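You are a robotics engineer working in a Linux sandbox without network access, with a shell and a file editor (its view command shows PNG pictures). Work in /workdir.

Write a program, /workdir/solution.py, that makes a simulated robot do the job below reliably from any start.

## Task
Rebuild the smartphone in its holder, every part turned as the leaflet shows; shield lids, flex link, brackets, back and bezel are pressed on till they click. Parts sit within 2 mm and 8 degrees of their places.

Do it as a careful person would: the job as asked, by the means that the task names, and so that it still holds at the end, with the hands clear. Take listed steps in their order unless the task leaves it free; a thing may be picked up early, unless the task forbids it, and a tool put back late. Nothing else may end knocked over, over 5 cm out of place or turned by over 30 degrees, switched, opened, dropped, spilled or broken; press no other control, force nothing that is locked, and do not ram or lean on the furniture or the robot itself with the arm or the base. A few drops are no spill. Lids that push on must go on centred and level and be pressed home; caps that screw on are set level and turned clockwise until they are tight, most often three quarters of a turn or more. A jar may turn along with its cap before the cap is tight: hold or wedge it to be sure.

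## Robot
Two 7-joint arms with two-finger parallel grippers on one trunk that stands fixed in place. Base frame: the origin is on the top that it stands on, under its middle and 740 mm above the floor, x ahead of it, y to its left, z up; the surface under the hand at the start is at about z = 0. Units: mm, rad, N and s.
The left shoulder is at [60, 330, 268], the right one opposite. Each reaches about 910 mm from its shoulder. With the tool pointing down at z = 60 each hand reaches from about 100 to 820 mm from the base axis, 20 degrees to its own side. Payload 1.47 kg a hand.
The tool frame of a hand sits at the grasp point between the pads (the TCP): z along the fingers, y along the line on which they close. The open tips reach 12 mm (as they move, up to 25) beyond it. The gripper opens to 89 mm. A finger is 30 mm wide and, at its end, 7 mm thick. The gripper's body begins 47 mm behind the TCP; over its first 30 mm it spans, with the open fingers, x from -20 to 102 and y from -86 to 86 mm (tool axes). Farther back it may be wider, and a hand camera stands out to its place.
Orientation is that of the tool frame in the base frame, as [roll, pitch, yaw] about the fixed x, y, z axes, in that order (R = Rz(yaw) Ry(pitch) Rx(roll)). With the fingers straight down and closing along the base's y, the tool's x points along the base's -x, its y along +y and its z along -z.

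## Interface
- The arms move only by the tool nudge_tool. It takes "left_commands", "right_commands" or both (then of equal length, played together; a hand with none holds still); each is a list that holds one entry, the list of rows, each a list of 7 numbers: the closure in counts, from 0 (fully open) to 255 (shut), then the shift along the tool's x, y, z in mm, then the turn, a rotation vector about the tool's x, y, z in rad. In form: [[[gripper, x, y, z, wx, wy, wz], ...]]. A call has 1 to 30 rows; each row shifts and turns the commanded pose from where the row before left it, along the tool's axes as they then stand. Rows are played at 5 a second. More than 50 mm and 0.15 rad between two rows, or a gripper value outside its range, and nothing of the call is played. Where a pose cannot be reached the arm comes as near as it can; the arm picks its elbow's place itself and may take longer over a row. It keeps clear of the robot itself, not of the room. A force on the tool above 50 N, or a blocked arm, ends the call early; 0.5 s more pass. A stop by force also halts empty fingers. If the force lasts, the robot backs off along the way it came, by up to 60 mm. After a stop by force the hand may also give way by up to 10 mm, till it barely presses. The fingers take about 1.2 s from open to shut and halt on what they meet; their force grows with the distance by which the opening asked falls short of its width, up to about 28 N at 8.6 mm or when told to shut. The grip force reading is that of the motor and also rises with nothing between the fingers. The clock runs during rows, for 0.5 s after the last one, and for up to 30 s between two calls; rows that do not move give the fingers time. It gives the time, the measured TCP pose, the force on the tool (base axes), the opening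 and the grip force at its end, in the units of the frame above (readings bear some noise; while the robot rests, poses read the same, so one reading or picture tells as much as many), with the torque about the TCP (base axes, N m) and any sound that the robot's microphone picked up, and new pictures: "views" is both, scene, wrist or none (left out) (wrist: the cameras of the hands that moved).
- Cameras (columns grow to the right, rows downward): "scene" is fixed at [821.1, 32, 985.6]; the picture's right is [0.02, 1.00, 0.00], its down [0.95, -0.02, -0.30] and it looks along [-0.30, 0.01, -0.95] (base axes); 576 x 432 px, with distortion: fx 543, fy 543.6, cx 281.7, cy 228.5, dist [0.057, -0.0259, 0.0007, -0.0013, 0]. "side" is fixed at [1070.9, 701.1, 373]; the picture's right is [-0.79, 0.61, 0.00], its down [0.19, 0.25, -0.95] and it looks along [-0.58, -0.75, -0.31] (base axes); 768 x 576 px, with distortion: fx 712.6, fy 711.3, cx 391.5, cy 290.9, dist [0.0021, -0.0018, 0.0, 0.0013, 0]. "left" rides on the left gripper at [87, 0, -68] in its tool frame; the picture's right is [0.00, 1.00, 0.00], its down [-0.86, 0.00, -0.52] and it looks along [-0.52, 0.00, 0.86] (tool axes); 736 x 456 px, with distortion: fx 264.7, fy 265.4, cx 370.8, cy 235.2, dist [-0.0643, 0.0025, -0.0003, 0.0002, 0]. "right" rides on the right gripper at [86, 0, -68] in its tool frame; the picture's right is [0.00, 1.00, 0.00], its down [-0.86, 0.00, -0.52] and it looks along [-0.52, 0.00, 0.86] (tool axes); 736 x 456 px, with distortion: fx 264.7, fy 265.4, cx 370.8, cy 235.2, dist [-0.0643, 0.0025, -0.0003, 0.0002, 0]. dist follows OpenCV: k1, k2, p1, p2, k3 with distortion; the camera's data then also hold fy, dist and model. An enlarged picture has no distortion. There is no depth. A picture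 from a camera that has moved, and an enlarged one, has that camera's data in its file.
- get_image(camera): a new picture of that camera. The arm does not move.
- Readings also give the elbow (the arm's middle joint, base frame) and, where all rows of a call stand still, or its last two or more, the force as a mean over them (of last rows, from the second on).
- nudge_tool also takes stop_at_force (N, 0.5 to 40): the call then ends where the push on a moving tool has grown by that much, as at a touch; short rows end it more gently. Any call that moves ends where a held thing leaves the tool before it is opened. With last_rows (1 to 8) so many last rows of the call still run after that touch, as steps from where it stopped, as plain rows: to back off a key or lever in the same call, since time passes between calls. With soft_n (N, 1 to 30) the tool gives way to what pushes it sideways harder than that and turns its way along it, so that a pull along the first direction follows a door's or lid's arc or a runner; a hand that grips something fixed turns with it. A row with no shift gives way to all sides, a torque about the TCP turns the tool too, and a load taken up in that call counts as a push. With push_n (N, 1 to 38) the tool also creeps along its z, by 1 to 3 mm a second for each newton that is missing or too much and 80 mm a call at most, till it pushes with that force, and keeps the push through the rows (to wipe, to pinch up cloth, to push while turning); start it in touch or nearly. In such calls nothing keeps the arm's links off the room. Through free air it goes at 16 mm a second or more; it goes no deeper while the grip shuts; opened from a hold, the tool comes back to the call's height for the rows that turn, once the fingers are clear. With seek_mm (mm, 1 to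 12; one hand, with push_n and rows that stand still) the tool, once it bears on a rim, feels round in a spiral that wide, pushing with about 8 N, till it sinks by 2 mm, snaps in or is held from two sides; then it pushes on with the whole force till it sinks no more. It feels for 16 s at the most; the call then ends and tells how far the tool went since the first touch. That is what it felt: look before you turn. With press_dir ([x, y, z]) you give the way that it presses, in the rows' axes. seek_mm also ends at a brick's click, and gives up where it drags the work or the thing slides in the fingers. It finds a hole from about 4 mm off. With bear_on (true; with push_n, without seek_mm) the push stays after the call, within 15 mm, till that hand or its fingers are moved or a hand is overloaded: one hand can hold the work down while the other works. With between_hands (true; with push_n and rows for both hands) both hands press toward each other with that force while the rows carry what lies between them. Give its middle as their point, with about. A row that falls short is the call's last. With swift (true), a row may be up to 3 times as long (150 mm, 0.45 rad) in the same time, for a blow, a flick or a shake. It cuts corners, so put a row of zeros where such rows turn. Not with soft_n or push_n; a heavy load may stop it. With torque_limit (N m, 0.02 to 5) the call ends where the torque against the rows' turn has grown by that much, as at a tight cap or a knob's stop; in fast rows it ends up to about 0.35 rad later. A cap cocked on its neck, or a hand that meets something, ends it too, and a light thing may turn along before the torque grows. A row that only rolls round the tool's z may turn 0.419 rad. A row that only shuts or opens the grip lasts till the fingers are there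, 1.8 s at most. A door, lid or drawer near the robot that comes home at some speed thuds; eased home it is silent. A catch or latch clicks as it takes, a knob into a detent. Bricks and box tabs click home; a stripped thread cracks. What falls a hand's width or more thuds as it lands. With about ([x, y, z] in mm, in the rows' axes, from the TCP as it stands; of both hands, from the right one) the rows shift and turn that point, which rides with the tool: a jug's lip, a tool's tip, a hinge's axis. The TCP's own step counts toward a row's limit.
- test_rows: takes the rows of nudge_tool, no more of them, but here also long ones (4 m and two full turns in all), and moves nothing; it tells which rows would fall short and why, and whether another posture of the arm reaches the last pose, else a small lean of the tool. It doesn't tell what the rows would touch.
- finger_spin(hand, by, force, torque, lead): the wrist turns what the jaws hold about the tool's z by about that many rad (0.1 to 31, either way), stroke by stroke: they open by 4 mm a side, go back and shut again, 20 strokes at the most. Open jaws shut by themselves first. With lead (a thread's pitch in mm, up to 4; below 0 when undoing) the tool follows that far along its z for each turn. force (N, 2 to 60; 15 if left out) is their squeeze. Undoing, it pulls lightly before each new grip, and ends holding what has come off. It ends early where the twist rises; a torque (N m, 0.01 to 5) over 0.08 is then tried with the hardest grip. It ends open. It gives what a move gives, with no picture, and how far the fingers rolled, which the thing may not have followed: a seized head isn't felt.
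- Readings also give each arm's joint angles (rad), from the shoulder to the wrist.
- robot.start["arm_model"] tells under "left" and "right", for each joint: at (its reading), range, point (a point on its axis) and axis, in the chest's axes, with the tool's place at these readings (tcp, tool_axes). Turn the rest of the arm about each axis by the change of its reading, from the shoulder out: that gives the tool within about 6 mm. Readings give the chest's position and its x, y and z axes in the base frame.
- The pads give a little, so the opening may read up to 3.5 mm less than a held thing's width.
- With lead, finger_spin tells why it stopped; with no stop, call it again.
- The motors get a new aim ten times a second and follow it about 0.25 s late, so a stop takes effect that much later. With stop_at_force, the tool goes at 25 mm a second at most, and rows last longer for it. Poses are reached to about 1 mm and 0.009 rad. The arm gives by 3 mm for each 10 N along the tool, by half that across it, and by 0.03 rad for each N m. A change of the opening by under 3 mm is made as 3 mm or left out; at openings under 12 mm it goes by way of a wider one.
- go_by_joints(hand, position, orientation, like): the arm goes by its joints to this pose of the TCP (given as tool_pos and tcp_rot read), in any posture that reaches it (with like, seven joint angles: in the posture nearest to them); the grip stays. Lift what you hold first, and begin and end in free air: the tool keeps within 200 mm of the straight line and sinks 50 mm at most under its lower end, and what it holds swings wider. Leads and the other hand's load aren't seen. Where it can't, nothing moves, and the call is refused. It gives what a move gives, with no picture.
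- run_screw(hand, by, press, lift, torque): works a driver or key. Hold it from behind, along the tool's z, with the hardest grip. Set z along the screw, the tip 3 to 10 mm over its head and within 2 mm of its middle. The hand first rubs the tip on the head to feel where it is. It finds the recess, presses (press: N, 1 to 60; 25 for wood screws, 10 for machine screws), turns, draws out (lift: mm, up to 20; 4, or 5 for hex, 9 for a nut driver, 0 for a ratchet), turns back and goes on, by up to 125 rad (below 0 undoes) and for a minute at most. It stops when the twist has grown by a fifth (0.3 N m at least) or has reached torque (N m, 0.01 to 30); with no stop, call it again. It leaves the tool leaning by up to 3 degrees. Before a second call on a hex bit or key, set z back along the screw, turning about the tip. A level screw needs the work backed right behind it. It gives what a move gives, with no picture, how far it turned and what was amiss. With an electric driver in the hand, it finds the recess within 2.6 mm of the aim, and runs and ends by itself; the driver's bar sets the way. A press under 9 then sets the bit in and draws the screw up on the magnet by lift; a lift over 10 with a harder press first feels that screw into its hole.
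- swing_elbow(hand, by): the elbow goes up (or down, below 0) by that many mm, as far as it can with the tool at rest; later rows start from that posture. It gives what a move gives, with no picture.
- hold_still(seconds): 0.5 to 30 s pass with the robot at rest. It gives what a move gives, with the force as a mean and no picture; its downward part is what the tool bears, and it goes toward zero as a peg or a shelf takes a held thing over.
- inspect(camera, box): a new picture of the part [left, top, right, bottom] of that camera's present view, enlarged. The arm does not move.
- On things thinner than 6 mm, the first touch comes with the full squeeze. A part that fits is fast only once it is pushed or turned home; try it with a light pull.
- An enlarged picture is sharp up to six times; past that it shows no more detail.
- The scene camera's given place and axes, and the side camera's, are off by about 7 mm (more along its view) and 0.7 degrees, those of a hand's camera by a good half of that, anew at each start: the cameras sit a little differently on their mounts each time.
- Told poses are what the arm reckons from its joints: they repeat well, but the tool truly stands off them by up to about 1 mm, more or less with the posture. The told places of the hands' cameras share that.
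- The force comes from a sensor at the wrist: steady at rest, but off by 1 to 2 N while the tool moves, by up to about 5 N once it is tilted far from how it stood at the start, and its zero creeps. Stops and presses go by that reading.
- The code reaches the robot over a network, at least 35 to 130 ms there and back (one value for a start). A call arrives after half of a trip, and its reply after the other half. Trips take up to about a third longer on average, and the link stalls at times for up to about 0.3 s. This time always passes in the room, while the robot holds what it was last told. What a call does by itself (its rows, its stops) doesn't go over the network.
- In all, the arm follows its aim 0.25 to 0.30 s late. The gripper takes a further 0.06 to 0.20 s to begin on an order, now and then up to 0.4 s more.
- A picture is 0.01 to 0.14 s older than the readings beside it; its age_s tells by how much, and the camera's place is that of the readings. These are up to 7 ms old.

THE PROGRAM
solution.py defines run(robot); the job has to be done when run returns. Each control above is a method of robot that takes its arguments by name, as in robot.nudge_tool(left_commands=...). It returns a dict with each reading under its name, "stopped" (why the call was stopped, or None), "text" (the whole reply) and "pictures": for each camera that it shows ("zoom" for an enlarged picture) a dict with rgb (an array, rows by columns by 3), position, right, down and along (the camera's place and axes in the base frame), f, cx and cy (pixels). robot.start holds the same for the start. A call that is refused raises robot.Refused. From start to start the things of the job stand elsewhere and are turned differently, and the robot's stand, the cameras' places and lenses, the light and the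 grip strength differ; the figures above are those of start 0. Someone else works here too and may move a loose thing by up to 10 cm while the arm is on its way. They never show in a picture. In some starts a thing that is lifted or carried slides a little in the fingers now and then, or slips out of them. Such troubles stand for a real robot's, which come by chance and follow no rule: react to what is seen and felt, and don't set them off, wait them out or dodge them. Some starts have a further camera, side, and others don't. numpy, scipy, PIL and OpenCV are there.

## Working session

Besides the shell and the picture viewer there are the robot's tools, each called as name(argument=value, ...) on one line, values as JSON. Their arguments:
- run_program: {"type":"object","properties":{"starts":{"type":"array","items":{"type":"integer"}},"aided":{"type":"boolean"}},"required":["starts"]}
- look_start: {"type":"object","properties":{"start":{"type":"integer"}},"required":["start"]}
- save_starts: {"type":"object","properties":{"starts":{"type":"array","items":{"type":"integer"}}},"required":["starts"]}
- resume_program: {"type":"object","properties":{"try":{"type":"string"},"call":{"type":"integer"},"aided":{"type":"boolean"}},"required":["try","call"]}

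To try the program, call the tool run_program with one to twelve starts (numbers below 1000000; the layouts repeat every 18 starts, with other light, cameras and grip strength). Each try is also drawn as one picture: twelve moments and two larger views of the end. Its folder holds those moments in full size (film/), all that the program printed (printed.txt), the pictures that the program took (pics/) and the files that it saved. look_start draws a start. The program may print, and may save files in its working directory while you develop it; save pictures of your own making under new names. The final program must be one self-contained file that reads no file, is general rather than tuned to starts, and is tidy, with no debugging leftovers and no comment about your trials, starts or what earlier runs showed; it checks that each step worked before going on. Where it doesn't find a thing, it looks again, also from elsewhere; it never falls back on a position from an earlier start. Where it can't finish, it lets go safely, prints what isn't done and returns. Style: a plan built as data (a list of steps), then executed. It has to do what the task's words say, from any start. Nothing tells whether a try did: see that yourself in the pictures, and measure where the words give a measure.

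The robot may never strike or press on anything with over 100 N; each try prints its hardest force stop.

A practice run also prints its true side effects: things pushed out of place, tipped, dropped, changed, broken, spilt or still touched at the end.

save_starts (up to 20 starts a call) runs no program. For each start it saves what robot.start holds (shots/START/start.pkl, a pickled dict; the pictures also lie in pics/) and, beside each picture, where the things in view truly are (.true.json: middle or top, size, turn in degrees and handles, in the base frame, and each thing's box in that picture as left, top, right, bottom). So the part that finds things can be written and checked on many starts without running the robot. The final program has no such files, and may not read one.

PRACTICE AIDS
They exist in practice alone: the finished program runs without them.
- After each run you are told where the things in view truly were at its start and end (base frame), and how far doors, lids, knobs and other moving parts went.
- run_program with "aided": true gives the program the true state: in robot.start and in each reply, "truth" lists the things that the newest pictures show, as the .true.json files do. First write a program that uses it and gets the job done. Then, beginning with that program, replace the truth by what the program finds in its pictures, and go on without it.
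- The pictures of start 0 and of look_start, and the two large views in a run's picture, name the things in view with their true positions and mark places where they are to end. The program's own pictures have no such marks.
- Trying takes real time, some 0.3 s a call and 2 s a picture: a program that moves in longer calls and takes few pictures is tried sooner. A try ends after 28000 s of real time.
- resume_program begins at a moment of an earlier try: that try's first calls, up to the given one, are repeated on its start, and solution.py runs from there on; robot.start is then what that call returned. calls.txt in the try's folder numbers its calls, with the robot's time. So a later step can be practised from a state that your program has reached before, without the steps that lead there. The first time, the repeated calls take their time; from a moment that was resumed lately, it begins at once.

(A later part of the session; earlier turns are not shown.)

```bash
cd /workdir && cat src/e_sight.py src/f_grasp.py
```

```text
# ---------------------------------------------------------------- finding things in pictures

def edge_field(image, floor):
    """The direction of the edges at each pixel, as the doubled angle's cosine and sine; faint ones count for less."""
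    gx, gy = (cv2.Sobel(image, cv2.CV_32F, *d, scale=1 / 8) for d in ((1, 0), (0, 1)))
    tensor = cv2.GaussianBlur(np.dstack([np.sum(gy * gy - gx * gx, 2), -np.sum(2 * gx * gy, 2)]), (0, 0), 0.6)
    return tensor / (np.linalg.norm(tensor, axis=2, keepdims=True) + floor)


def doubled(direction):
    angle = 2 * np.arctan2(direction[..., 1], direction[..., 0])
    return np.stack([np.cos(angle), np.sin(angle)], -1)


class Plan:
    """A piece of a view, redrawn as seen from above on the level of its middle."""

    def __init__(self, view, middle, half, pitch):
        self.view, self.middle, self.pitch = view, np.array(middle, float), pitch
        self.count = (np.broadcast_to(half, 2) / pitch).astype(int)
        x, y = np.meshgrid(*((np.arange(-2 * n, 2 * n + 2) - 0.5) * pitch / 2 for n in self.count))
        pixels = view.project(self.middle + np.dstack([x, y, 0 * x]))
        image = cv2.resize(np.sqrt(view.sample(pixels) + 10), None, fx=0.5, fy=0.5, interpolation=cv2.INTER_AREA)
        self.image = cv2.GaussianBlur(image, (0, 0), 0.6)
        self.seen = view.inside(pixels[::2, ::2]) & ~view.hidden(pixels[::2, ::2])
        self.field = edge_field(self.image, 0.06) * self.seen[..., None]

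    def place(self, cell):
        return self.middle + np.array([*(cell - self.count) * self.pitch, 0])

    def match(self, shape, pose):
        """How well the edges of the shape, turned and raised as in pose, suit each place of the plan."""
        pose = pose.moved((self.middle - pose(shape.middle)) * (1, 1, 0))
        eye = self.view.pose.p
        index, points, _ = shape.contour(pose.inv(eye))
        ends = [pose(points + t * shape.along[index]) for t in (0, 0.1)]
        a, b = (eye + (e - eye) * (self.middle[2] - eye[2]) / (e[:, 2:] - eye[2]) for e in ends)
        cells = np.round((a - self.middle)[:, :2] / self.pitch).astype(int)
        half = np.abs(cells).max(0)
        kernel = np.zeros((2 * half[1] + 1, 2 * half[0] + 1, 2), np.float32)
        np.add.at(kernel, tuple((cells + half).T[::-1]), doubled(b - a) / len(a))
        padded = cv2.copyMakeBorder(self.field, half[1], half[1], half[0], half[0], cv2.BORDER_CONSTANT)
        return cv2.matchTemplate(padded, kernel, cv2.TM_CCORR), pose

    def search(self, shape, poses, keep=2):
        """The best matches among the poses, each shifted anywhere in the plan, as (score, pose)."""
        found = []
        for pose in poses:
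            scores, pose = self.match(shape, pose)
            for _ in range(keep):
                _, score, _, cell = cv2.minMaxLoc(scores)
                found.append((score, pose.moved(self.place(cell) - self.middle)))
                cv2.circle(scores, cell, 5, -1, -1)
        return sorted(found, key=lambda item: -item[0])

    def shows(self, colour):
        return np.sum(likeness(colour, self.image[self.seen] ** 2 - 10) > 0.5) > 10

    def spots(self):
        """Places where edges of several directions lie close together, as round a small thing."""
        field = edge_field(self.image, 0.4) * self.seen[..., None]
        mass = cv2.GaussianBlur(np.linalg.norm(field, axis=2), (0, 0), 6.5)
        mass -= np.linalg.norm(cv2.GaussianBlur(field, (0, 0), 6.5), axis=2)
        peaks = (mass > 0.1) & (mass == cv2.dilate(mass, np.ones((9, 9))))
        return [self.place(cell[::-1]) for cell in np.argwhere(peaks)]

    def bare(self, step):
        """Places on the bare mat, each with its distance from the nearest edge of anything."""
        mat = likeness("white", self.image.reshape(-1, 3) ** 2 - 10).reshape(self.seen.shape) > 0.4
        plain = mat & self.seen & (np.linalg.norm(edge_field(self.image, 0.4), axis=2) < 0.15)
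        room = cv2.distanceTransform(np.pad(plain, 1).astype(np.uint8), cv2.DIST_L2, 5)[1:-1, 1:-1] * self.pitch
        cells = step * np.argwhere(room[::step, ::step] > 18)
        return [(self.place(cell[::-1]), room[tuple(cell)]) for cell in cells]

    def clutter(self, own):
        """A map (0 to 1) of the places near edges that do not belong to the block own."""
        eye, corners = self.view.pose.p, own.corners()
        shadow = eye + (corners - eye) * (self.middle[2] - eye[2]) / (corners[:, 2:] - eye[2])
        outline = cv2.convexHull(np.round((shadow - self.middle)[:, :2] / self.pitch + self.count).astype(np.int32))
        edges = np.linalg.norm(edge_field(self.image, 0.03), axis=2) * self.seen
        cv2.fillConvexPoly(edges, outline, 0)
        cv2.polylines(edges, [outline], True, 0, int(4 / self.pitch))
        return cv2.dilate((edges > 0.5).astype(np.float32), np.ones((int(3 / self.pitch) + 1,) * 2))

    def sample(self, chart, points):
        cells = np.round((points - self.middle)[:, :2] / self.pitch + self.count).astype(int)
        return chart[tuple(np.clip(cells, 0, 2 * self.count).T[::-1])]


@dataclass(eq=False)
class Sighting:
    """Where a part seems to lie, and how well (0 to 1) the pictures bear that out."""
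    part: Part
    pose: Pose
    score: float

    @property
    def middle(self):
        return self.pose(self.part.shape.middle)

    def covers(self, place):
        return self.part.shape.bounds(self.pose).distance((*place[:2], self.middle[2])) < 2

    def rivals(self, other):
        return apart(self.middle, other.middle) < 7 or self.covers(other.middle) or other.covers(self.middle)


def sort_out(sightings):
    """The best sighting of each part, with no two of them in one place."""
    chosen = {}
    for sighting in sorted(sightings, key=lambda s: -s.score):
        if sighting.part not in chosen and not any(map(sighting.rivals, chosen.values())):
            chosen[sighting.part] = sighting
    return chosen


def attitudes(part, step, leans):
    """The turns in which a part may lie, tipped by each of the leans."""
    axes = {1: (X, Y, -X, -Y), 2: (X, Y), 4: (X,)}[part.turns]
    for lean in leans:
        level = lean in (0, np.pi)
        for axis in axes[:1] if level else axes:
            for yaw in spread(2 * np.pi / (part.turns if level else 1), step):
                yield turn(yaw * Z) @ turn(lean * axis)


def best_depth(views, shape, pose, blocks):
    """Slide a pose along the first view's line of sight to where the other views see it too."""
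    sight = views[0].pose.p - pose(shape.middle)
    poses = [pose.moved(sight * rise / sight[2]) for rise in np.arange(-14, 14.1, 0.7)]

    def support(view, q):
        index, points, _ = shape.contour(pose.inv(view.pose.p))
        a, b = (view.project(q(points + t * shape.along[index])) for t in (0, 0.1))
        field = cv2.remap(view.field, a[None].astype(np.float32), None, cv2.INTER_LINEAR)[0]
        return np.mean(np.sum(field * doubled(b - a), 1))

    return max(poses, key=lambda q: sum(support(view, q) for view in views[1:]))


def recognise(views, part, middle, half, leans=(0,), blocks=(), tries=2):
    """The best sightings of a part whose middle lies within half of the given one."""
    shape = part.shape
    pitch = float(np.clip(shape.radius / 28, 0.4, 2))
    plan = Plan(views[0], middle + shape.size[2] / 2 * Z, np.add(half, shape.radius), pitch)
    if not all(plan.shows(piece.colour) for piece in shape.pieces[:1 if any(leans) else 3] if piece.colour):
        return []
    turns = attitudes(part, min(2.6 * pitch / shape.radius, 0.2), leans)
    matches = plan.search(shape, [Pose(middle - R @ shape.middle, R) for R in turns])
    matches = [(score * colour_score(views[:1], shape, pose), pose) for score, pose in matches[:15 * tries]]
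    starts, found = [], []
    for score, pose in sorted(matches, key=lambda item: -item[0]):
        if score > 0.15 and len(starts) < tries and all(
                np.linalg.norm(pose.p - q.p) + shape.radius * np.linalg.norm(pose.R - q.R) > 8 * pitch for q in starts):
            starts.append(pose)
    for pose in starts:
        lean = 0.2 if any(leans) else 0.005
        pose = best_depth(views, shape, pose, blocks) if views[1:] else pose
        pose, score = fit(views, shape, pose, (3, 3, 3, lean, lean, 0.2), blocks=blocks)
        found.append(Sighting(part, pose, score * colour_score(views, shape, pose, blocks) ** 0.7))
    return sorted(found, key=lambda sighting: -sighting.score)


def search_near(view, shape, pose, within, pitch=0.4):
    """The pose, shifted sideways by up to within to where the view shows the shape best."""
    level = pose(shape.middle) + shape.size[2] / 2 * Z
    return Plan(view, level, shape.radius + within, pitch).search(shape, [pose], 1)[0]


def find_sheet(view):
    """The leaflet, which leans back between the robot and the mat."""
    shifts = np.array([(x, y, 0) for x in range(220, 400, 6) for y in range(-360, 361, 6)])
    found = []
    for yaw in np.arange(-0.3, 0.31, 0.025):
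        pose = flat(0, 0, 0, yaw) @ SHEET_LEAN
        a, b = (view.project(pose(SHEET.point + t * SHEET.along) + shifts[:, None]) for t in (0, 1))
        field = cv2.remap(view.field, a.astype(np.float32), None, cv2.INTER_LINEAR)
        scores = np.sum(field * doubled(b - a), 2).mean(1)
        found.append((scores.max(), pose.moved(shifts[scores.argmax()])))
    return fit([view], SHEET, max(found, key=lambda item: item[0])[1], (10, 10, 3, 0.01, 0.01, 0.05))


def find_frame_near(view, guess, riders=()):
    """The frame's pose as one view has it, whose camera may be a centimetre off its told place."""
    found = [Plan(view, guess.p + dz * Z, 130, 1.0).search(HOLDER, [guess.moved(dz * Z)], 1)[0]
             for dz in range(-12, 13, 3)]
    tries = sorted(found, key=lambda item: -item[0])[:3]
    return max((fit([view], FRAME, pose, (5, 5, 5, 0.02, 0.02, 0.05), (8, 5, 3, 2, 1.5), riders=riders)
                for _, pose in tries), key=lambda item: item[1])


def solve_camera(arm, frame, edges):
    """Set where the hand's camera truly sits from views of the frame's edges; gives the frame's pose."""
    def misses(x):
        for e in edges:
            e.view.correct(arm.camera @ Pose(x[6:9], turn(x[9:12])), 1 + x[12])
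        return np.concatenate([e.misses(frame.moved(x[:3] + own, x[3:6]))
                               for e, own in zip(edges, x[13:].reshape(-1, 3))])

    x = np.zeros(13 + 3 * len(edges))
    for scale in (5, 2, 0.5, 0.3):
        x = solve(misses, x, np.concatenate([e.weight * e.trust for e in edges]),
                  lambda y: np.r_[y[6:9] / 10, y[12] / 0.003, y[13:] / 0.1], scale)
    arm.camera, arm.zoom = arm.camera @ Pose(x[6:9], turn(x[9:12])), 1 + x[12]
    return frame.moved(x[:3], x[3:6])


# ---------------------------------------------------------------- choosing grasps

PICK_GAP, RELEASE_GAP, SQUEEZE = 5.0, 3.0, 2.0
STEEPEST = 1.25


@dataclass
class Grasp:
    """How the hand holds a part: the tool's pose in the part's axes, and where the part is then taken."""
    tool: Pose
    width: float
    cost: float
    gap: float = PICK_GAP
    spare: float = 0.6      # how much higher the fingers may stay
    seat: Pose = None       # None: the part is only set aside
    lift: float = 0.0       # how far above its seat the fingers must let it go
    pitch: float = 0.0      # how far the hand tips as it sets it aside


def seat_grasps(part, blocks):
    """The grasps on a part that lies flat, rated by how far the fingers let it go in (frame axes)."""
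    body = part.body
    for side in part.sides:
        width = (body.h, body.w)[side % 2]
        for offset in np.arange(-10.5, 11, 1.5) if width + PICK_GAP < FULL_WIDTH else ():
            tool = upright(body.x, body.y, body.z1 - part.depth + tip_length(width), side * np.pi / 2)
            tool = tool @ Pose((offset, 0, 0))
            soles = tool(finger_soles(width, RELEASE_GAP))
            for seat in part.seats():
                lift = max(0.0, -headroom(seat(soles), blocks, 0.5))
                yield Grasp(tool, width, 0.003 * offset ** 2 + max(lift, part.rim - 1.4), seat=seat, lift=lift)


def rough_grasps(part, pose):
    """The grasps that bring a part, however it lies, to a bare place and a step nearer to lying flat.

    A part on its side or back is taken at the fingers' corner, so that the tipped hand can set it down.
    """
    body = part.body
    corners = block(pose, (body.x - body.w / 2, body.y - body.h / 2, body.z0),
                    (body.x + body.w / 2, body.y + body.h / 2, body.z1)).corners()
    middle, up = corners.mean(0), pose.R[:, 2]
    for side in part.sides:
        axis, width = pose.R @ turn(side * np.pi / 2 * Z) @ Y, (body.h, body.w)[side % 2]
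        if abs(axis[2]) > 0.5 or width + PICK_GAP > FULL_WIDTH:
            continue
        top = corners[:, 2].max() - abs(axis[2]) * width
        depth = max(part.depth, 0.6 * (top - corners[:, 2].min()))
        tool = upright(*middle[:2], top - depth + tip_length(width), np.arctan2(-axis[0], axis[1]))
        lean = np.arctan2(up @ tool.R[:, 0], up[2])
        gap = np.ptp(corners @ tool.R[:, 1]) - width + PICK_GAP
        cost = 3 * abs(axis[2]) + (up[2] < -0.5) * (width < max(body.w, body.h))
        if abs(lean) < 0.87:
            options = [(offset, 0.0) for offset in np.arange(-12, 12.1, 1.5)]
        else:
            options = [(offset, STEEPEST) for offset in (10, 11.5)] if not -2.6 < lean < 0 else []
        for offset, pitch in options:
            yield Grasp(pose.inv @ tool @ Pose((offset, 0, 0)), width, cost + 0.004 * offset ** 2, gap,
                        spare=depth - min(part.depth, 3.5) + 0.6, pitch=pitch)


def presses_on(top, blocks):
    """Poses of the shut fingers on the spot top, each with the room that is left over other things."""
    for side in range(4):
        for offset in (0, -4, 4, -8, 8):
            tool = upright(top[0], top[1], top[2] + tip_length(0), side * np.pi / 2) @ Pose((offset, 0, 0))
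            yield tool, min(headroom(tool(finger_soles(0)), blocks, 0.7), 0.8) - 0.02 * abs(offset)


def best_step(tool, held, goal, part):
    """The step that brings a held part nearest to its goal, and the error that remains.

    The arm moves by whole millimetres and half degrees, so a slight lean makes up the fractions.
    """
    corners = part.corners()
    level = np.round(rotvec_of(goal.R @ (tool @ held).R.T) / ANGLE_STEP)
    steps = []
    for lean in itertools.product(range(-3, 4), range(-3, 4), range(-1, 2)):
        rotvec = (level + lean) * ANGLE_STEP
        pose = tool.moved(0, rotvec) @ held
        shift = np.round(goal.p - pose.p)
        errors = goal.inv(pose(corners) + shift) - corners
        error = np.abs(errors[:, :2]).max()
        steps.append((error + 0.15 * np.ptp(errors[:, 2]), error, shift, rotvec))
    return min(steps, key=lambda step: step[0])[1:]
```

```bash
cd /workdir && cat src/g_bench.py src/h_stock.py
```

```text
# ---------------------------------------------------------------- the bench: arms, leaflet and holder

STATIONS = (110, -110, 330, -330, 550, -550)
OTHER_STATIONS = (10, 220, -220, 440, -440)
NEAR, FAR, STRIP = 270, 730, 110


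class Bench:
    """Knows where the holder stands and what is in it. One arm works at a time, and the other is parked."""

    def __init__(self, robot):
        self.arms = [Arm(robot, side) for side in ("left", "right")]
        self.arm, self.parked = self.arms[0], set()
        self.frames, self.seated = {}, []

    @property
    def frame(self):
        """The frame's pose, as the working arm has it."""
        return self.frames[self.arm]

    @property
    def mat(self):
        return self.frame.p[2] - FRAME_HEIGHT

    @property
    def riders(self):
        return [(part.shape, Pose(part.seat)) for part in self.seated]

    def built(self, frame=Pose()):
        return FRAME.blocks(frame) + [b for shape, seat in self.riders for b in shape.blocks(frame @ seat)]

    def on_holder(self, place, margin=0):
        return np.all(np.abs(self.frame.inv(place)[:2]) < FRAME.size[:2] / 2 + margin)

    def use(self, arm):
        for other in self.arms:
            if other is not arm:
                self.park(other)
        self.parked.discard(arm)
        self.arm = arm
        return arm

    def arm_for(self, y):
        """The working arm if that line of the table suits it, else the other."""
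        if y * self.arm.sign > -60:
            return self.use(self.arm)
        return self.use(next(arm for arm in self.arms if arm is not self.arm))

    def park(self, arm):
        if arm not in self.parked:
            arm.travel(upright(360, 480 * arm.sign, 360, np.pi + 0.4 * arm.sign))
            self.parked.add(arm)

    def overview(self, y, reach):
        """A picture of the strip of table across y, from high above."""
        arm = self.arm
        arm.set_opening(FULL_WIDTH)
        arm.face(np.array([(NEAR + FAR) / 2, y, 0]), np.pi + arm.sign * np.pi / 2 * np.array(SIGNS), 300, 0, -0.33)
        return arm.look([(x, y + s * reach, 0) for x in (NEAR, FAR) for s in SIGNS], 0)

    def find_leaflet(self):
        """Learn where the leaflet stands, which the arms have to keep clear of."""
        arm = self.arm
        for x, y, z in ((330, 130, 450), (380, 220, 480), (380, 150, 400)):
            arm.travel(upright(x, y, z, np.pi, 0.25))
            view = arm.look([(250, side, height) for side in (-400, 600) for height in (0, 300)])
            sheet, score = find_sheet(view)
            log('leaflet', fmt(sheet), round(score, 2)); keep('leaf', view, P=sheet)  # DEV
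            if score > 0.5:
                for each in self.arms:
                    each.leaflet = block(sheet, (-210, -155, -8), (210, 148.5, 0))
                return
        raise Setback("the leaflet was not found")

    def find_holder(self):
        arm = self.use(self.arm)
        for y in arm.sign * np.array([80, -120, 280, 0]):
            plan = Plan(self.overview(y, 200), ((NEAR + FAR) / 2, y, FRAME_HEIGHT + 4), (280, 240), 1.6)
            guess = plan.search(HOLDER, [flat(*plan.middle, yaw) for yaw in spread(2 * np.pi, 0.04)], 1)[0][1]
            arm.face(guess.p, arm.outward(guess.p) + np.array([0, -1, 1]), 230, 0.1)
            view = arm.look_at(FRAME, guess, 25)
            frame, score = max((find_frame_near(view, guess.moved(0, yaw * Z), self.riders) for yaw in (0, np.pi)),
                               key=lambda item: item[1])
            log('holder', fmt(guess), fmt(frame), round(score, 2)); keep('holder', view, F=frame)  # DEV
            if score > 0.65:
                self.frames = self.frames or dict.fromkeys(self.arms, flat(*guess.p, frame.yaw))
                return self.note_frame(frame)
        raise Setback("the holder was not found")

    def note_frame(self, seen):
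        """The holder is loose: follow its slide over the mat."""
        slide = flat(*seen.p[:2], 0, seen.yaw) @ flat(*self.frame.p[:2], 0, self.frame.yaw).inv
        self.frames = {arm: slide @ frame for arm, frame in self.frames.items()}

    def sight_frame(self, view, blocks=()):
        """The frame's exact pose in a close view, or None where the holder has gone."""
        def fitted(start):
            return fit([view], FRAME, start, (1, 1, 0.06, 0.001, 0.001, 0.003), (9, 5, 2.5, 1.5), blocks, self.riders)

        frame, score = fitted(self.frame)
        if score < 0.7:
            starts = (self.frame @ flat(x, y, 0) for x in (-1.5, 0, 1.5) for y in (-1.5, 0, 1.5))
            frame, score = max(map(fitted, starts), key=lambda item: item[1])
        if apart(frame.p, self.frame.p) > 0.8:
            frame, score = fitted(Pose((*frame.p[:2], self.frame.p[2]), frame.R))
        log('   frame', frame.p - self.frame.p, round(np.degrees(wrap(frame.yaw - self.frame.yaw)), 2), round(score, 2))  # DEV
        if score < 0.5:
            keep('noframe', view, F=frame)  # DEV
            return None
        self.note_frame(frame)
        return frame

    def calibrate(self, side):
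        """Learn where a hand's camera sits by looking at the frame from all round, and where its tips end."""
        arm = self.use(next(arm for arm in self.arms if arm.side == side))
        stations = [(-2.4, 0.3, 0.55, 170), (-1.9, 0, 0.7, 135), (-1.3, -0.35, -0.1, 150), (-0.6, 0, 0.25, 230),
                    (0.1, 0, 0.7, 130), (0.7, 0.3, 0.55, 190), (1.3, -0.35, -0.1, 150), (2.2, 0, 0.7, 135)]
        arm.set_opening(FULL_WIDTH)
        edges = []
        for wrist, pitch, slant, distance in stations:
            tools = (arm.viewpoint(self.frame.p, arm.outward(self.frame.p) + wrist, distance, s, pitch)
                     for s in (slant, slant - 0.3, slant + 0.3))
            tool = next((tool for tool in tools if arm.strain(tool) < 2.5), None)
            if tool:
                arm.travel(tool)
                view = arm.look_at(FRAME, self.frame)
                seen, score = find_frame_near(view, self.frame)
                log('  cal view', seen.p - self.frame.p, round(score, 2))  # DEV
                if score > 0.7 and apart(seen.p, self.frame.p) < 18:
                    edges.append(find_edges(view, FRAME, seen, 1.5))
        if len(edges) < 5:
            self.find_holder()
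            raise Setback(f"the {side} camera saw too little of the frame")
        self.frames[arm] = solve_camera(arm, self.frame, edges)
        log('cal', fmt(self.frame), arm.camera.p, arm.zoom, len(edges))  # DEV

    def gauge_tips(self):
        """Touch the frame, to learn where the finger tips are in the camera's pictures."""
        arm = self.arm
        arm.set_opening(0)
        arm.travel(min((self.frame @ upright(14, -14, tip_length(0) + 4, k * np.pi / 2) for k in (1, 3)), key=arm.strain))
        touched = arm.feel(7, stride=1)
        frame = self.sight_frame(arm.look_at(FRAME, self.frame))
        tips = arm.pose((0, 0, tip_length(0)))
        arm.set_opening(10)
        arm.rise(20)
        if not (touched and frame):
            self.find_holder()
            raise Setback("the finger tips missed the frame")
        arm.tip_error = frame.inv(tips)[2]
        log('tip error', arm.tip_error)  # DEV


# ---------------------------------------------------------------- the loose parts

LIKELY, SURE = 0.3, 0.5


def odd_leans(part):
    return (0.2,) if part.large else (0.3, 0.65, np.pi / 2, np.pi)


class Stock:
    """Finds the loose parts: a survey from high above gives leads, and a close look settles each of them."""

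    def __init__(self, bench):
        self.bench = bench
        self.leads, self.spots, self.bare = [], [], []

    @property
    def wanted(self):
        return [part for part in PARTS if part not in self.bench.seated]

    def blocks(self, without):
        return [b for part, lead in sort_out(self.leads).items() if part is not without and lead.score > SURE
                for b in part.shape.blocks(lead.pose)]

    def expect(self, part, pose):
        """The part has been taken from where it lay and should now be about there."""
        self.leads = [lead for lead in self.leads if lead.part is not part] + [Sighting(part, pose, 0.9)]

    def clear(self, sighting):
        """Forget what was seen where the sighting is."""
        self.leads = [lead for lead in self.leads if lead.part is not sighting.part and not lead.rivals(sighting)]
        self.spots = [(place, view) for place, view in self.spots if not sighting.covers(place)]

    def survey(self, y):
        """Note the large parts, the small things and the bare places in the strip of table across y."""
        bench = self.bench
        arm = bench.use(bench.arms[int(y < 0)])
        view = bench.overview(y, STRIP + 30)
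        middle, half = np.array([(NEAR + FAR) / 2, y, bench.mat]), np.array([(FAR - NEAR) / 2, STRIP + 5])
        self.leads = [lead for lead in self.leads if abs(lead.middle[1] - y) > STRIP - 10]
        self.spots, self.bare = ([item for item in items if abs(item[0][1] - y) > STRIP] for items in (self.spots, self.bare))
        for part in self.wanted:
            if part.large:
                self.leads += recognise([view], part, middle + (STAND_HEIGHT + part.shape.middle[2]) * Z, half - (20, 0))
        plan = Plan(view, middle + 4 * Z, half + 25, 1.0)
        self.bare += [(place, room) for place, room in plan.bare(12) if abs(place[1] - y) <= STRIP]
        large = [lead for lead in sort_out(self.leads).values() if lead.part.large and lead.score > 0.65]
        places = [place for place in plan.spots() if np.all(np.abs(place - middle)[:2] < half)
                  and not bench.on_holder(place) and not any(lead.covers(place) for lead in large)
                  and (arm.leaflet.pose.inv(place)[2] > 0 or arm.leaflet.distance(place) > 100)]
        places.sort(key=lambda place: place[1])
        keep('over', view, y=y, spots=np.array(places), bare=self.bare)  # DEV
        while places:
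            group = places[:1]
            for place in sorted(places[1:], key=lambda other: apart(other, group[0])):
                if np.all(np.ptp([*group, place], axis=0)[:2] < (135, 70)):
                    group.append(place)
            places = [place for place in places if not any(place is member for member in group)]
            zoom = arm.look(group, 22)
            keep('zoom', zoom, y=y, spots=np.array(group))  # DEV
            self.spots += [(place, zoom) for place in group]
            self.leads += [lead for place in group for part in self.wanted if not part.large
                           for lead in self.guess(part, place, zoom, (0,))]
        self.leads = [lead for lead in self.leads if lead.score > LIKELY]
        log('survey', y, len(self.spots), [(l.part.name[:9], l.middle[:2].round(), round(l.score, 2)) for l in sort_out(self.leads).values() if abs(l.middle[1] - y) < 115])  # DEV

    def guess(self, part, place, view, leans):
        """Leads for a part at a spot, on the mat or, if it is of the kind that comes on one, on a stand."""
        height = self.bench.mat + STAND_HEIGHT * (part.clicks or part.turns == 1) + part.shape.middle[2]
        return recognise([view], part, np.array([*place[:2], height]), max(12, part.shape.radius), leans)

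    def survey_holder(self, part):
        """Look for a part that has come to lie on the holder."""
        bench, frame = self.bench, self.bench.frame
        arm = bench.use(bench.arm)
        arm.set_opening(FULL_WIDTH)
        arm.face(frame.p, arm.outward(frame.p) + np.array([0, -1, 1]), 200, 0)
        view = arm.look_at(FRAME, frame, 20)
        keep('onholder', view)  # DEV
        for height in (-11, 4):
            for leans in ((0,), odd_leans(part)):
                self.leads += recognise([view], part, frame.p + height * Z, 110, leans, tries=4)

    def seek(self, part):
        """The part's sighting from near by and the views behind it; looks ever farther afield."""
        last = max((lead for lead in self.leads if lead.part is part), key=lambda lead: lead.score, default=None)
        y = last.middle[1] if last else self.bench.frame.p[1]
        first, second = (sorted(stations, key=lambda station: abs(station - y)) for stations in (STATIONS, OTHER_STATIONS))
        searches = [*(partial(self.survey, station) for station in first[:2]), partial(self.survey_holder, part),
                    *(partial(self.survey, station) for station in first[2:] + second)]
        if last and self.bench.on_holder(last.middle, 10):
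            searches.insert(0, searches[2])
        tried = []
        for search in (None, *searches):
            if search:
                search()
            found = self.follow(part, SURE) or self.follow_odd(part, tried)
            if found:
                return found
        raise Setback("it was not found")

    def follow_odd(self, part, tried):
        """Try the spots that nothing else explains for the part lying askew."""
        known = [lead for lead in sort_out(self.leads).values() if lead.score > 0.65]
        for place, view in self.spots:
            if not any(place is other for other in tried) and not any(lead.covers(place) for lead in known):
                tried.append(place)
                self.leads += self.guess(part, place, view, odd_leans(part))
        return self.follow(part, LIKELY)

    def follow(self, part, least):
        """Look closely at the part's best leads."""
        def promise(lead):
            rival = max((other.score for other in self.leads if other.part is not part and other.rivals(lead)), default=0)
            return lead.score - max(0, rival - lead.score)

        for _ in range(3):
            lead = max((lead for lead in self.leads if lead.part is part), key=promise, default=None)
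            if not lead or promise(lead) < least:
                return None
            found = self.close_up(lead)
            if found:
                return found

    def close_up(self, lead):
        """Settle what lies at a lead; gives the sighting and the views if it is the lead's part."""
        bench, part, place = self.bench, lead.part, lead.middle
        arm = bench.arm_for(place[1])
        arm.set_opening(min(FULL_WIDTH, 30 + part.shape.radius))
        rivals = {part} | {other.part for other in self.leads if other.rivals(lead) and other.score > 0.4}
        seated = [Sighting(each, bench.frame @ Pose(each.seat), 1) for each in bench.seated]
        blocks = bench.built(bench.frame) if bench.on_holder(place, 30) else []
        yaws = arm.outward(place) + np.array([0, 0.8, -0.8, 1.6, -1.6, 2.4, -2.4])
        views, found = [], []
        for spin, slant, leans in ((0, 0, None), (0, 0.55, (0,)), (1.2, 0.55, (0, *odd_leans(part)))):
            arm.face(place, yaws, 140 + 40 * slant + part.shape.radius, slant)
            views.append(arm.look([place], part.shape.radius + 25))
            keep('close', views[-1], part=part.name, P=lead.pose)  # DEV
            if leans:
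                found = [sighting for each in rivals for lean in leans
                         for sighting in recognise(views, each, place, 14, (lean,), blocks)
                         if not any(np.linalg.norm(sighting.middle - s.middle) < 3 for s in seated)]
                found = sort_out(Sighting(s.part, s.pose, s.score - 0.08 * (s.pose.tilt > 0.03)) for s in found)
                log('  close', part.name, place, [(s.part.name[:9], s.middle, round(np.degrees(s.pose.tilt)), round(s.score, 2)) for s in found.values()])  # DEV
                if part in found and found[part].score > 0.72:
                    break
            now = arm.outward(place) + wrap(heading(arm.aim) - arm.outward(place))
            yaws = now + (np.array([1.2, -1.2, 0.7, -0.7]) if leans else np.array([0, 0.8, -0.8, 1.6, -1.6]))
        self.leads = [other for other in self.leads if other.part is not part or not other.rivals(lead)]
        for sighting in found.values():
            if sighting.score > SURE:
                self.clear(sighting)
                self.leads.append(Sighting(sighting.part, sighting.pose, sighting.score + 0.3))
        return (found[part], views) if part in found and found[part].score > SURE else None

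    def bare_places(self, part, near):
        """Places where the part can be set down, the best first."""
        others = self.blocks(part) + FRAME.blocks(self.bench.frame)
        need = part.shape.radius + 28
        rated = [(max(0, need - min(room, *(b.distance(place) for b in others))) / 4 + apart(place, near) / 150, place)
                 for place, room in self.bare]
        return sorted(rated, key=lambda item: item[0])
```

```bash
cd /workdir && cat src/i_job.py src/j_plan.py; cat build.sh dev.py dv.py lv.py
```

```text
# ---------------------------------------------------------------- fitting a part

ATTEMPTS = 14
PRESSES = (4, 10, 16, 22, 30, 38)


class Fitter:
    """Brings one part from wherever it lies into its seat."""

    def __init__(self, bench, stock, part):
        self.bench, self.stock, self.part = bench, stock, part
        self.failed, self.moves, self.doubts = [], 0, 0

    @property
    def arm(self):
        return self.bench.arm

    def run(self):
        part, trouble = self.part, None
        for arm in self.bench.arms:
            arm.heard = False
        for _ in range(ATTEMPTS):
            log('==', part.name, self.arm.reply.get('t'))  # DEV
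            sighting, views = self.stock.seek(part)
            try:
                if self.in_seat(sighting.pose) and self.doubts < 2:
                    self.doubts += 1
                else:
                    grasp = self.choose(sighting, views[0])
                    held = self.take(sighting, grasp)
                    if not grasp.seat:
                        self.set_aside(held, grasp.pitch)
                        continue
                    self.put_in(held, grasp)
                self.press_home()
                self.stock.leads = [lead for lead in self.stock.leads if lead.part is not part]
                self.bench.seated.append(part)
                return
            except Setback as setback:
                trouble = setback
                log('SETBACK', setback)  # DEV
                self.let_go()
        raise Setback(trouble or "it would not lie flat")

    def in_seat(self, pose):
        part = self.part
        errors = ((self.bench.frame @ seat).inv(pose(part.corners())) - part.corners() for seat in part.seats())
        return any(np.all(np.abs(error) < (1.2, 1.2, 2.2 if part.clicks else 1.2)) for error in errors)

    def let_go(self):
        """After a setback: set down what the hand still holds, and get clear."""
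        arm = self.arm
        if arm.holding:
            self.set_aside(arm.pose.inv @ flat(*arm.pose.p[:2], arm.tip_height - 3, arm.pose.yaw), 0)
        else:
            arm.grip(min(FULL_WIDTH, arm.width + 4))
            arm.go(raised(arm.aim))

    def choose(self, sighting, view):
        """Pick the arm and the grasp: straight to the seat if the part lies well, else to a bare place first."""
        bench, part, pose = self.bench, self.part, sighting.pose
        around = bench.built(bench.frame) + self.stock.blocks(part)
        plan = Plan(view, sighting.middle, part.shape.radius + 30, 0.5)
        clutter = plan.clutter(part.shape.bounds(pose))
        on_holder = bench.on_holder(sighting.middle)

        def rated(grasps):
            for grasp in grasps:
                tool = pose @ grasp.tool
                soles = tool(finger_soles(grasp.width, grasp.gap))
                cost = grasp.cost + max(0, -headroom(soles, around, 1.2) - grasp.spare)
                cost += 10 * (not on_holder) * plan.sample(clutter, soles).mean()
                cost += max(0, 4 - self.arm.leaflet.distance(soles).min())
                cost += sum(2.5 * np.exp(-(apart(tool.p, q.p) / 7) ** 2) for q in self.failed
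                            if abs(q.R[:, 1] @ tool.R[:, 1]) > 0.9)
                yield cost, grasp

        def best(grasps):
            winner = np.inf, None, None
            for cost, grasp in sorted(rated(grasps), key=lambda item: item[0]):
                for arm in bench.arms if cost < winner[0] else ():
                    total = cost + 0.2 * (arm is not bench.arm) + arm.strain(pose @ grasp.tool)
                    if grasp.seat and total < winner[0]:
                        total += arm.strain(bench.frames[arm] @ grasp.seat @ grasp.tool)
                    winner = min(winner, (total, arm, grasp), key=lambda option: option[0])
            return winner

        cost, arm, grasp = best(rough_grasps(part, pose))
        if pose.tilt < 0.07 and not on_holder:
            grasps = [*seat_grasps(part, bench.built())]
            detour = min(g.cost for g in grasps) + 1.2 + 2 * self.moves
            cost, arm, grasp = min((cost + detour, arm, grasp), best(grasps), key=lambda option: option[0])
        if not grasp:
            raise Setback("it lies out of reach")
        log(' choose', arm.side, 'cost', round(cost, 2), round(grasp.cost, 2), 'w', grasp.width, 'tool', fmt(grasp.tool), 'seat', bool(grasp.seat), 'lift', round(grasp.lift, 2), 'pitch', grasp.pitch)  # DEV
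        keep('clutter', view, part=part.name, P=pose, G=pose @ grasp.tool, w=grasp.width, chart=np.packbits(clutter > 0), n=clutter.shape)  # DEV
        bench.use(arm)
        return grasp

    def refit(self, pose, within, margin=12):
        """Look at the part, which should be at the pose's height and within that far of it."""
        shape, view = self.part.shape, self.arm.look_at(self.part.shape, pose, margin)
        blocks = self.bench.built(self.bench.frame) if self.bench.on_holder(pose.p) else []
        starts = pose, search_near(view, shape, pose, within, max(0.4, shape.radius / 60))[1]
        seen, score = max((fit([view], shape, start, (1, 1, 0.02, 0.003, 0.003, 0.05), blocks=blocks) for start in starts),
                          key=lambda item: item[1])
        keep('refit', view, part=self.part.name, P=seen)  # DEV
        log('  refit', seen.p - pose.p, round(score, 2))  # DEV
        if score * colour_score([view], shape, seen, blocks) ** 0.7 < 0.35:
            raise Setback("it is no longer there")
        return seen

    def reach_round(self, pose, grasp):
        """Bring the open fingers down beside the part, gauging their height by touch; gives the part's pose."""
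        arm, bench, shape = self.arm, self.bench, self.part.shape
        arm.set_opening(grasp.width + grasp.gap)
        tool = pose @ grasp.tool
        arm.travel(tool.moved(max(20, shape.bounds(pose).corners()[:, 2].max() - lowest(tool) + 15) * Z), tool)
        pose = self.refit(pose, 5)
        tool = pose @ grasp.tool
        bottom, top = np.sort(shape.bounds(pose).corners()[:, 2])[[0, -1]]
        arm.go(tool.moved((top + 8 - lowest(tool)) * Z))
        stand = STAND_HEIGHT * (abs(bottom - STAND_HEIGHT - bench.mat) < 2 and not bench.on_holder(pose.p))
        touched = arm.feel(arm.tip_height - bottom + stand + 2)
        error = min((arm.tip_height + height - bottom for height in (0, stand)), key=abs)
        if touched and grasp.seat and abs(error) < 1.3:
            pose = pose.moved(error * Z)
        wanted = (pose @ grasp.tool).p[2] - tip_length(arm.width)
        log('  touch', touched, round(error, 2), 'above wanted', round(arm.tip_height - wanted, 2), arm.read('force'))  # DEV
        if arm.tip_height > wanted + grasp.spare:
            self.failed.append(tool)
            raise Setback("the fingers met something")
        for step in range(3):
            if abs(wanted - arm.tip_height) < 0.5 or (not step and arm.tip_height > wanted):
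                break
            arm.rise(np.round(wanted - arm.tip_height))
        log('  depth error', round(wanted - arm.tip_height, 2))  # DEV
        return pose

    def take(self, sighting, grasp):
        """Pick the part up; gives its pose in the tool's axes."""
        arm, part = self.arm, self.part
        pose = self.reach_round(sighting.pose, grasp)
        if grasp.seat:
            pose = self.refit(pose, 1.5)
        tool = arm.pose
        arm.grip(grasp.width - SQUEEZE)
        log('  shut', arm.width, arm.read('grip_force'), arm.read('force'), arm.pose.p - tool.p)  # DEV
        if not (arm.holding and arm.rise(10) and arm.holding):
            self.failed.append(tool)
            raise Setback("the fingers lost it")
        self.stock.clear(sighting)
        self.stock.expect(part, pose)
        self.failed, self.doubts = [], 0
        held = tool.inv @ pose
        if not grasp.seat:
            return held
        if abs(arm.width - grasp.width) > 0.7:
            raise Setback("it sits askew in the fingers")
        grip = Pose((part.body.x, part.body.y, 0))
        held = Pose((held @ grip).p * (1, 0, 1), turn(-wrap(held.yaw, np.pi / 2) * Z) @ held.R) @ grip.inv
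        return self.sight_held(arm.look_at(part.shape, arm.pose @ held), held, 1.0)

    def sight_held(self, view, held, leeway):
        """The held part's pose as the view has it; it must not have slid by more than leeway."""
        part = self.part
        seen, score = fit([view], part.shape, view.tool @ held, (1, 1, 0.05, 0.02, 0.02, 0.02), (14, 7, 3, 2, 1.5))
        keep('held', view, part=part.name, P=seen)  # DEV
        log('  held', (view.tool.inv @ seen).p - held.p, np.degrees(rotvec_of((view.tool.inv @ seen).R @ held.R.T)), round(score, 2), self.arm.width)  # DEV
        if score < 0.3 or np.linalg.norm((view.tool.inv @ seen).p - held.p) > leeway:
            raise Setback("it slid in the fingers")
        return view.tool.inv @ seen

    def carry(self, goal, low, held):
        """Travel with the part; if it falls on the way, it is expected under the hand."""
        arm = self.arm
        try:
            arm.travel(goal, low)
        finally:
            if not arm.holding:
                pose = arm.pose @ held
                ground = self.bench.frame.p[2] if self.bench.on_holder(pose.p, -20) else self.bench.mat
                self.stock.expect(self.part, flat(*pose.p[:2], ground, pose.yaw))
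        if not arm.holding:
            raise Setback("it slipped out of the fingers")

    def set_aside(self, held, pitch):
        """Set the held part down on a bare place of the mat, with the hand tipped by pitch."""
        arm, bench, shape = self.arm, self.bench, self.part.shape
        things = bench.built(bench.frame) + self.stock.blocks(self.part)
        things += [Block(Pose(place), np.full(3, 8)) for place, _ in self.stock.spots]
        best = np.inf, None
        for cost, place in self.stock.bare_places(self.part, arm.pose.p):
            for wrist in (0, 0.5, -0.5, 1, -1, 1.5, -1.5) if cost < best[0] else ():
                tool = upright(0, 0, 0, arm.outward(place) + wrist, -pitch)
                bottom = min(lowest(tool), shape.bounds(tool @ held).corners()[:, 2].min())
                tool = tool.moved((*(place - (tool @ held)(shape.middle))[:2], bench.mat - bottom))
                room = min(np.min(thing.distance(tool(HAND[:, :3])) - HAND[:, 3]) for thing in things)
                if cost + max(0, 6 - room) < best[0]:
                    best = min(best, (cost + max(0, 6 - room) + arm.strain(tool), tool), key=lambda item: item[0])
        cost, tool = best
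        if not tool:
            raise Setback("there is no bare place for it")
        log(' aside', round(cost, 2), fmt(tool))  # DEV
        self.moves += 1
        self.carry(tool.moved(8 * Z), tool, held)
        touched = arm.feel(14)
        log('  down', touched, arm.pose.p - tool.p, arm.read('force'), arm.read('joint angles'))  # DEV
        pose = arm.pose @ held
        arm.grip(min(FULL_WIDTH, arm.width + 6))
        middle = pose(shape.middle)
        self.stock.expect(self.part, flat(*middle[:2], bench.mat, pose.yaw))
        arm.go(raised(arm.aim))

    def steer(self, held, goal, tolerance):
        arm = self.arm
        for _ in range(5):
            error, shift, rotvec = best_step(arm.pose, held, goal, self.part)
            if self.part.misfit(arm.pose @ held, goal) < max(tolerance, error + 0.03) and not shift[2]:
                return
            arm.play([arm.aim.moved(shift, rotvec)], still=2)

    def over_seat(self, held, grasp, hover):
        """Carry the part over its seat; gives the seat's exact pose."""
        arm, bench, part = self.arm, self.bench, self.part
        tool = bench.frame @ grasp.seat @ held.inv
        self.carry(tool.moved((hover + 3) * Z), tool, held)
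        view = arm.look_at(part.shape, arm.pose @ held, 30)
        seen = self.sight_held(view, held, 0.6)
        frame = bench.sight_frame(view, part.shape.blocks(arm.pose @ seen))
        if not frame:
            self.set_aside(held, 0)
            bench.find_holder()
            raise Setback("the holder had moved")
        keep('seat', view, part=part.name, P=arm.pose @ seen, F=frame)  # DEV
        return frame @ grasp.seat

    def put_in(self, held, grasp):
        """Lower the part into its seat as far as the fingers allow, and let it go."""
        arm, part = self.arm, self.part
        hover = max(part.rim, grasp.lift) + 1.5
        seat = self.over_seat(held, grasp, hover)
        self.stock.expect(part, seat)
        for attempt in range(8):
            tolerance = 0.15 + 0.03 * attempt
            self.steer(held, seat.moved(hover * Z), tolerance)
            free = arm.read("force")[2]
            log('  steered', fmt(seat.inv @ arm.pose @ held))  # DEV
            for _ in range(7):
                arm.rise(-1)
                if arm.read("force")[2] - free > 1.5 or not arm.holding:
                    break
            pose = arm.pose @ held
            log('     down', (seat.inv @ pose).p, round(part.misfit(pose, seat), 2), round(arm.read("force")[2] - free, 1))  # DEV
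            if (seat.inv @ pose).p[2] < part.rim - 0.9 or part.misfit(pose, seat) < tolerance + 0.15 or not arm.holding:
                break
            arm.rise(2)
        arm.grip(grasp.width + RELEASE_GAP)
        arm.rise(25)

    def check(self):
        """See that the part is at its seat; gives the frame's exact pose."""
        bench, part = self.bench, self.part
        seat = bench.frame @ Pose(part.seat)
        view = self.arm.look_at(part.shape, seat, 30)
        frame = bench.sight_frame(view, part.shape.blocks(seat)) or bench.frame
        seat = frame @ Pose(part.seat)
        seen, score = fit([view], part.shape, seat, (1, 1, 0.5, 0.1, 0.1, 0.1), (12, 6, 3, 2, 1.5), bench.built(frame))
        keep('after', view, part=part.name, P=seen, F=frame)  # DEV
        log('  after', fmt(seat.inv @ seen), round(score, 2), round(colour_score([view], part.shape, seen, bench.built(frame)), 2))  # DEV
        if score * colour_score([view], part.shape, seen, bench.built(frame)) ** 0.7 < 0.35 or part.misfit(seen, seat) > 2.2:
            raise Setback("it is not at its seat")
        return frame

    def press(self, spot, frame):
        """Press with the shut fingers, ever harder if it is to click; gives its height over its seat."""
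        arm, part = self.arm, self.part
        top = np.add(part.seat, (*spot, part.top))
        options = sorted(presses_on(top, self.bench.built()), key=lambda option: -option[1])[:8]
        tool = frame @ max(options, key=lambda option: option[1] - 0.3 * arm.strain(frame @ option[0]))[0]
        arm.set_opening(0)
        arm.travel(tool.moved(6 * Z), tool)
        arm.feel(9, stride=1)
        before, arm.heard, heights = arm.heard, False, []
        for force in PRESSES if part.clicks else PRESSES[:1]:
            arm.play(still=7, push_n=force)
            arm.aim = arm.pose
            heights.append(frame.inv((*arm.pose.p[:2], arm.tip_height))[2] - top[2])
            log('     press', force, round(heights[-1], 2), arm.read('force'), arm.heard, arm.reply['stopped'] or '')  # DEV
            if arm.heard or heights[0] > 2.8:
                break
        arm.heard |= before
        arm.rise(25)
        arm.grip(12)
        return heights[0]

    def press_home(self):
        part, frame = self.part, self.check()
        heights = [self.press(spot, frame) for spot in part.spots]
        self.check()
        if not (self.arm.heard if part.clicks else abs(heights[0]) < 1.0 + 0.4 * self.doubts):
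            raise Setback("it did not go home")


# ---------------------------------------------------------------- the plan

def make_plan(bench, stock):
    """The job as a list of steps: what each achieves, how often it is tried, and its action with the arguments."""
    def fit_part(part):
        Fitter(bench, stock, part).run()

    plan = [("find the leaflet", 1, bench.find_leaflet), ("find the holder", 2, bench.find_holder)]
    for arm in bench.arms:
        plan += [(f"gauge the {arm.side} camera", 3, bench.calibrate, arm.side),
                 (f"gauge the {arm.side} finger tips", 3, bench.gauge_tips)]
        plan += [("survey the table", 2, stock.survey, y) for y in STATIONS if y * arm.sign > 0]
    return plan + [(f"fit the {part.name}", 2, fit_part, part) for panel in LEAFLET for part in panel]


def carry_out(step):
    """Gives what went wrong at the last try, or None when the step is done."""
    _, tries, action, *arguments = step
    trouble = None
    for _ in range(tries):
        try:
            return action(*arguments)
        except Setback as setback:
            trouble = setback
            log('STEP SETBACK', setback)  # DEV
    return trouble


def withdraw(bench):
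    """Set down whatever a hand holds, and park both."""
    for arm in sorted(bench.arms, key=lambda each: each is not bench.arm):
        if arm.holding:
            arm.feel(arm.tip_height + 2)
            arm.grip(arm.width + 6)
        try:
            bench.park(arm)
        except Setback:
            arm.rise(100)


def run(robot):
    bench = Bench(robot)
    plan = make_plan(bench, Stock(bench))
    for number, step in enumerate(plan):
        trouble = carry_out(step)
        if trouble:
            print(f"Could not {step[0]}: {trouble}.")
            print("Not done:", "; ".join(later[0] for later in plan[number:]))
            break
    else:
        print("The phone is rebuilt.")
    withdraw(bench)
cd /workdir; cat src/[a-y]_*.py > core.py; cat core.py $1 > solution.py
from lib0 import *
from scipy.optimize import least_squares
from scipy.ndimage import map_coordinates, gaussian_filter
def Rz(a): return Rot.from_euler('z',a).as_matrix()
def camR(p): 
    M=np.c_[p['right'],p['down'],p['along']]; u,_,v=np.linalg.svd(M); return u@v
def corr(p,c):
    # c: translation (3) and rotvec (3) in camera axes, optional df,dcx,dcy
    q=dict(p); R=camR(p); q['position']=np.array(p['position'])+R@c[:3]; R=R@Rot.from_rotvec(c[3:6]).as_matrix()
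    q['right'],q['down'],q['along']=R.T
    if len(c)>6: q['f']=p['f']*(1+c[6])
    return q
def ortho(p,T,R,ext,res,z=0):
    u=np.arange(ext[0],ext[1],res)+res/2; v=np.arange(ext[3],ext[2],-res)-res/2
    U,V=np.meshgrid(u,v); P=np.c_[U.ravel(),V.ravel(),np.full(U.size,z)]@R.T+T
    uv=project(p,P).astype(np.float32).reshape(U.shape+(2,))
    return cv2.remap(p['rgb'],uv[...,0],uv[...,1],cv2.INTER_CUBIC)
def grid(im,ext,res,step=10):
    im=im.copy()
    for x in np.arange(np.ceil(ext[0]/step)*step,ext[1],step):
        c=int((x-ext[0])/res); cv2.line(im,(c,0),(c,6),(255,255,0),1); cv2.putText(im,f'{x:.0f}',(c-8,18),0,.35,(255,255,0),1)
    for y in np.arange(np.ceil(ext[2]/step)*step,ext[3],step):
        c=int((ext[3]-y)/res); cv2.line(im,(0,c),(6,c),(255,255,0),1); cv2.putText(im,f'{y:.0f}',(8,c+4),0,.35,(255,255,0),1)
    return im
def show(name,im): cv2.imwrite('tmp/'+name+'.png',np.ascontiguousarray(im[...,::-1]))
def tile(ims,n):
    h=max(i.shape[0] for i in ims); w=max(i.shape[1] for i in ims)
    ims=[np.pad(i,((0,h-i.shape[0]),(0,w-i.shape[1]),(0,0))) for i in ims]
    ims+= [np.zeros_like(ims[0])]*(-len(ims)%n)
    return np.vstack([np.hstack(ims[i:i+n]) for i in range(0,len(ims),n)])
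def gray(p,s=0.7):
    if '_g' not in p: p['_g']=gaussian_filter(p['rgb'].astype(np.float32).mean(2),s)
    return p['_g']
def search(g,uv,n,rng,sign=0):
    t=np.arange(-rng-1,rng+1.01,.5)
    X=uv[:,None]+n[:,None]*t[None,:,None]
    tn=np.c_[-n[:,1],n[:,0]]
    prof=sum(map_coordinates(g,[X[...,1]+k*tn[:,1:2],X[...,0]+k*tn[:,0:1]],order=1,mode='nearest') for k in(-1.5,0,1.5))/3
    d=prof[:,2:]-prof[:,:-2]; d=np.abs(d) if np.isscalar(sign) and sign==0 else d*np.reshape(sign,(-1,1))
    k=np.argmax(d[:,1:-1],1)+1; i=np.arange(len(k)); a,b,c=d[i,k-1],d[i,k],d[i,k+1]
    off=t[1:-1][k]+.5*np.clip(.5*(a-c)/np.minimum(a-2*b+c,-1e-6),-1,1)
    return off,b
def gn(fun,x,iters=5,scale=.4,eps=1e-5,nprior=0):
    x=x.copy()
    for _ in range(iters):
        r=fun(x); J=np.stack([(fun(x+eps*e)-r)/eps for e in np.eye(len(x))],1)
        dx=np.zeros(len(x))
        for k in range(6):
            w=1/(1+((r+J@dx)/scale)**2) if k else 1/np.sqrt(1+(r/scale)**2)
            if nprior: w[-nprior:]=1
            dx=-np.linalg.solve(J.T@(J*w[:,None])+1e-9*np.eye(len(x)),J.T@(w*r))
        x+=dx
    return x,fun(x)
from core import *
import pickle
from dev import show,tile,grid
def ortho(v,pose,ext,res,z=0):
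    u=np.arange(ext[0],ext[1],res)+res/2; w=np.arange(ext[3],ext[2],-res)-res/2
    U,V=np.meshgrid(u,w); return np.clip(v.sample(v.project(pose(np.dstack([U,V,U*0+z])))),0,255).astype(np.uint8)
def draw(v,shape,pose,blocks=(),k=1,crop=None):
    im=cv2.resize(np.clip(v.rgb,0,255).astype(np.uint8),None,fx=k,fy=k,interpolation=cv2.INTER_CUBIC)
    e=find_edges(v,shape,pose,2,blocks); uv=v.project(pose(e.points))
    for q,m,w in zip(uv,e.misses(pose),e.weight):
        cv2.circle(im,tuple(np.round(((q+.5)*k-.5)*16).astype(int)),16,(0,255,0) if abs(m)<1.1 and w>.3 else (255,0,255),-1,cv2.LINE_AA,4)
    if crop and len(uv):
        lo=np.maximum((uv.min(0)*k-crop).astype(int),0); hi=(uv.max(0)*k+crop).astype(int); im=im[lo[1]:hi[1],lo[0]:hi[0]]
    return im
CAL={h:(Pose(p,R),z) for h,(p,R,z) in pickle.load(open('tmp/cal0.pkl','rb')).items()}
def views0(tag,low=None):
    A=pickle.load(open('runs/007_start0/log.pkl','rb'))
    if low: A+=[z for z in pickle.load(open('runs/008_start0/log.pkl','rb')) if z['tag']==low]
    return [View(z,*CAL[z['hand']]) for z in A if z['tag'] in (tag,low)]
from dv import *
import sys
BY={p.name:p for p in PARTS}
def mk(z):
    v=View.__new__(View); v.pose=Pose(*z['pose']); v.f=z['f']; v.centre=z['centre']; v.rgb=(z['rgb'] if z['rgb'].ndim==3 else cv2.imdecode(z['rgb'],1)).astype(np.float32); v.size=np.array(v.rgb.shape[1::-1]); v.blocks=[Block(Pose(p,R),h) for p,R,h in z.get('blocks',[])]; v.tool=Pose(*z['tool']); return v
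def sheet(run,sel,n=4,fx=.6,name='a',over=True,gamma=.7):
    A=pickle.load(open(run+'/log.pkl','rb')); ims=[]
    for i,z in enumerate(A):
        if not sel(i,z): continue
        v=mk(z); im=draw(v,BY[z['part']].shape,Pose(*z['P'])) if over and 'P' in z else v.rgb
        im=(255*(im/255)**gamma).astype(np.uint8); cv2.putText(im,f"{i} {z['tag']} {z.get('part','')}",(5,25),0,.9,(255,0,0),2); ims.append(im)
    show(name,cv2.resize(tile(ims,n),None,fx=fx,fy=fx,interpolation=cv2.INTER_AREA))
```

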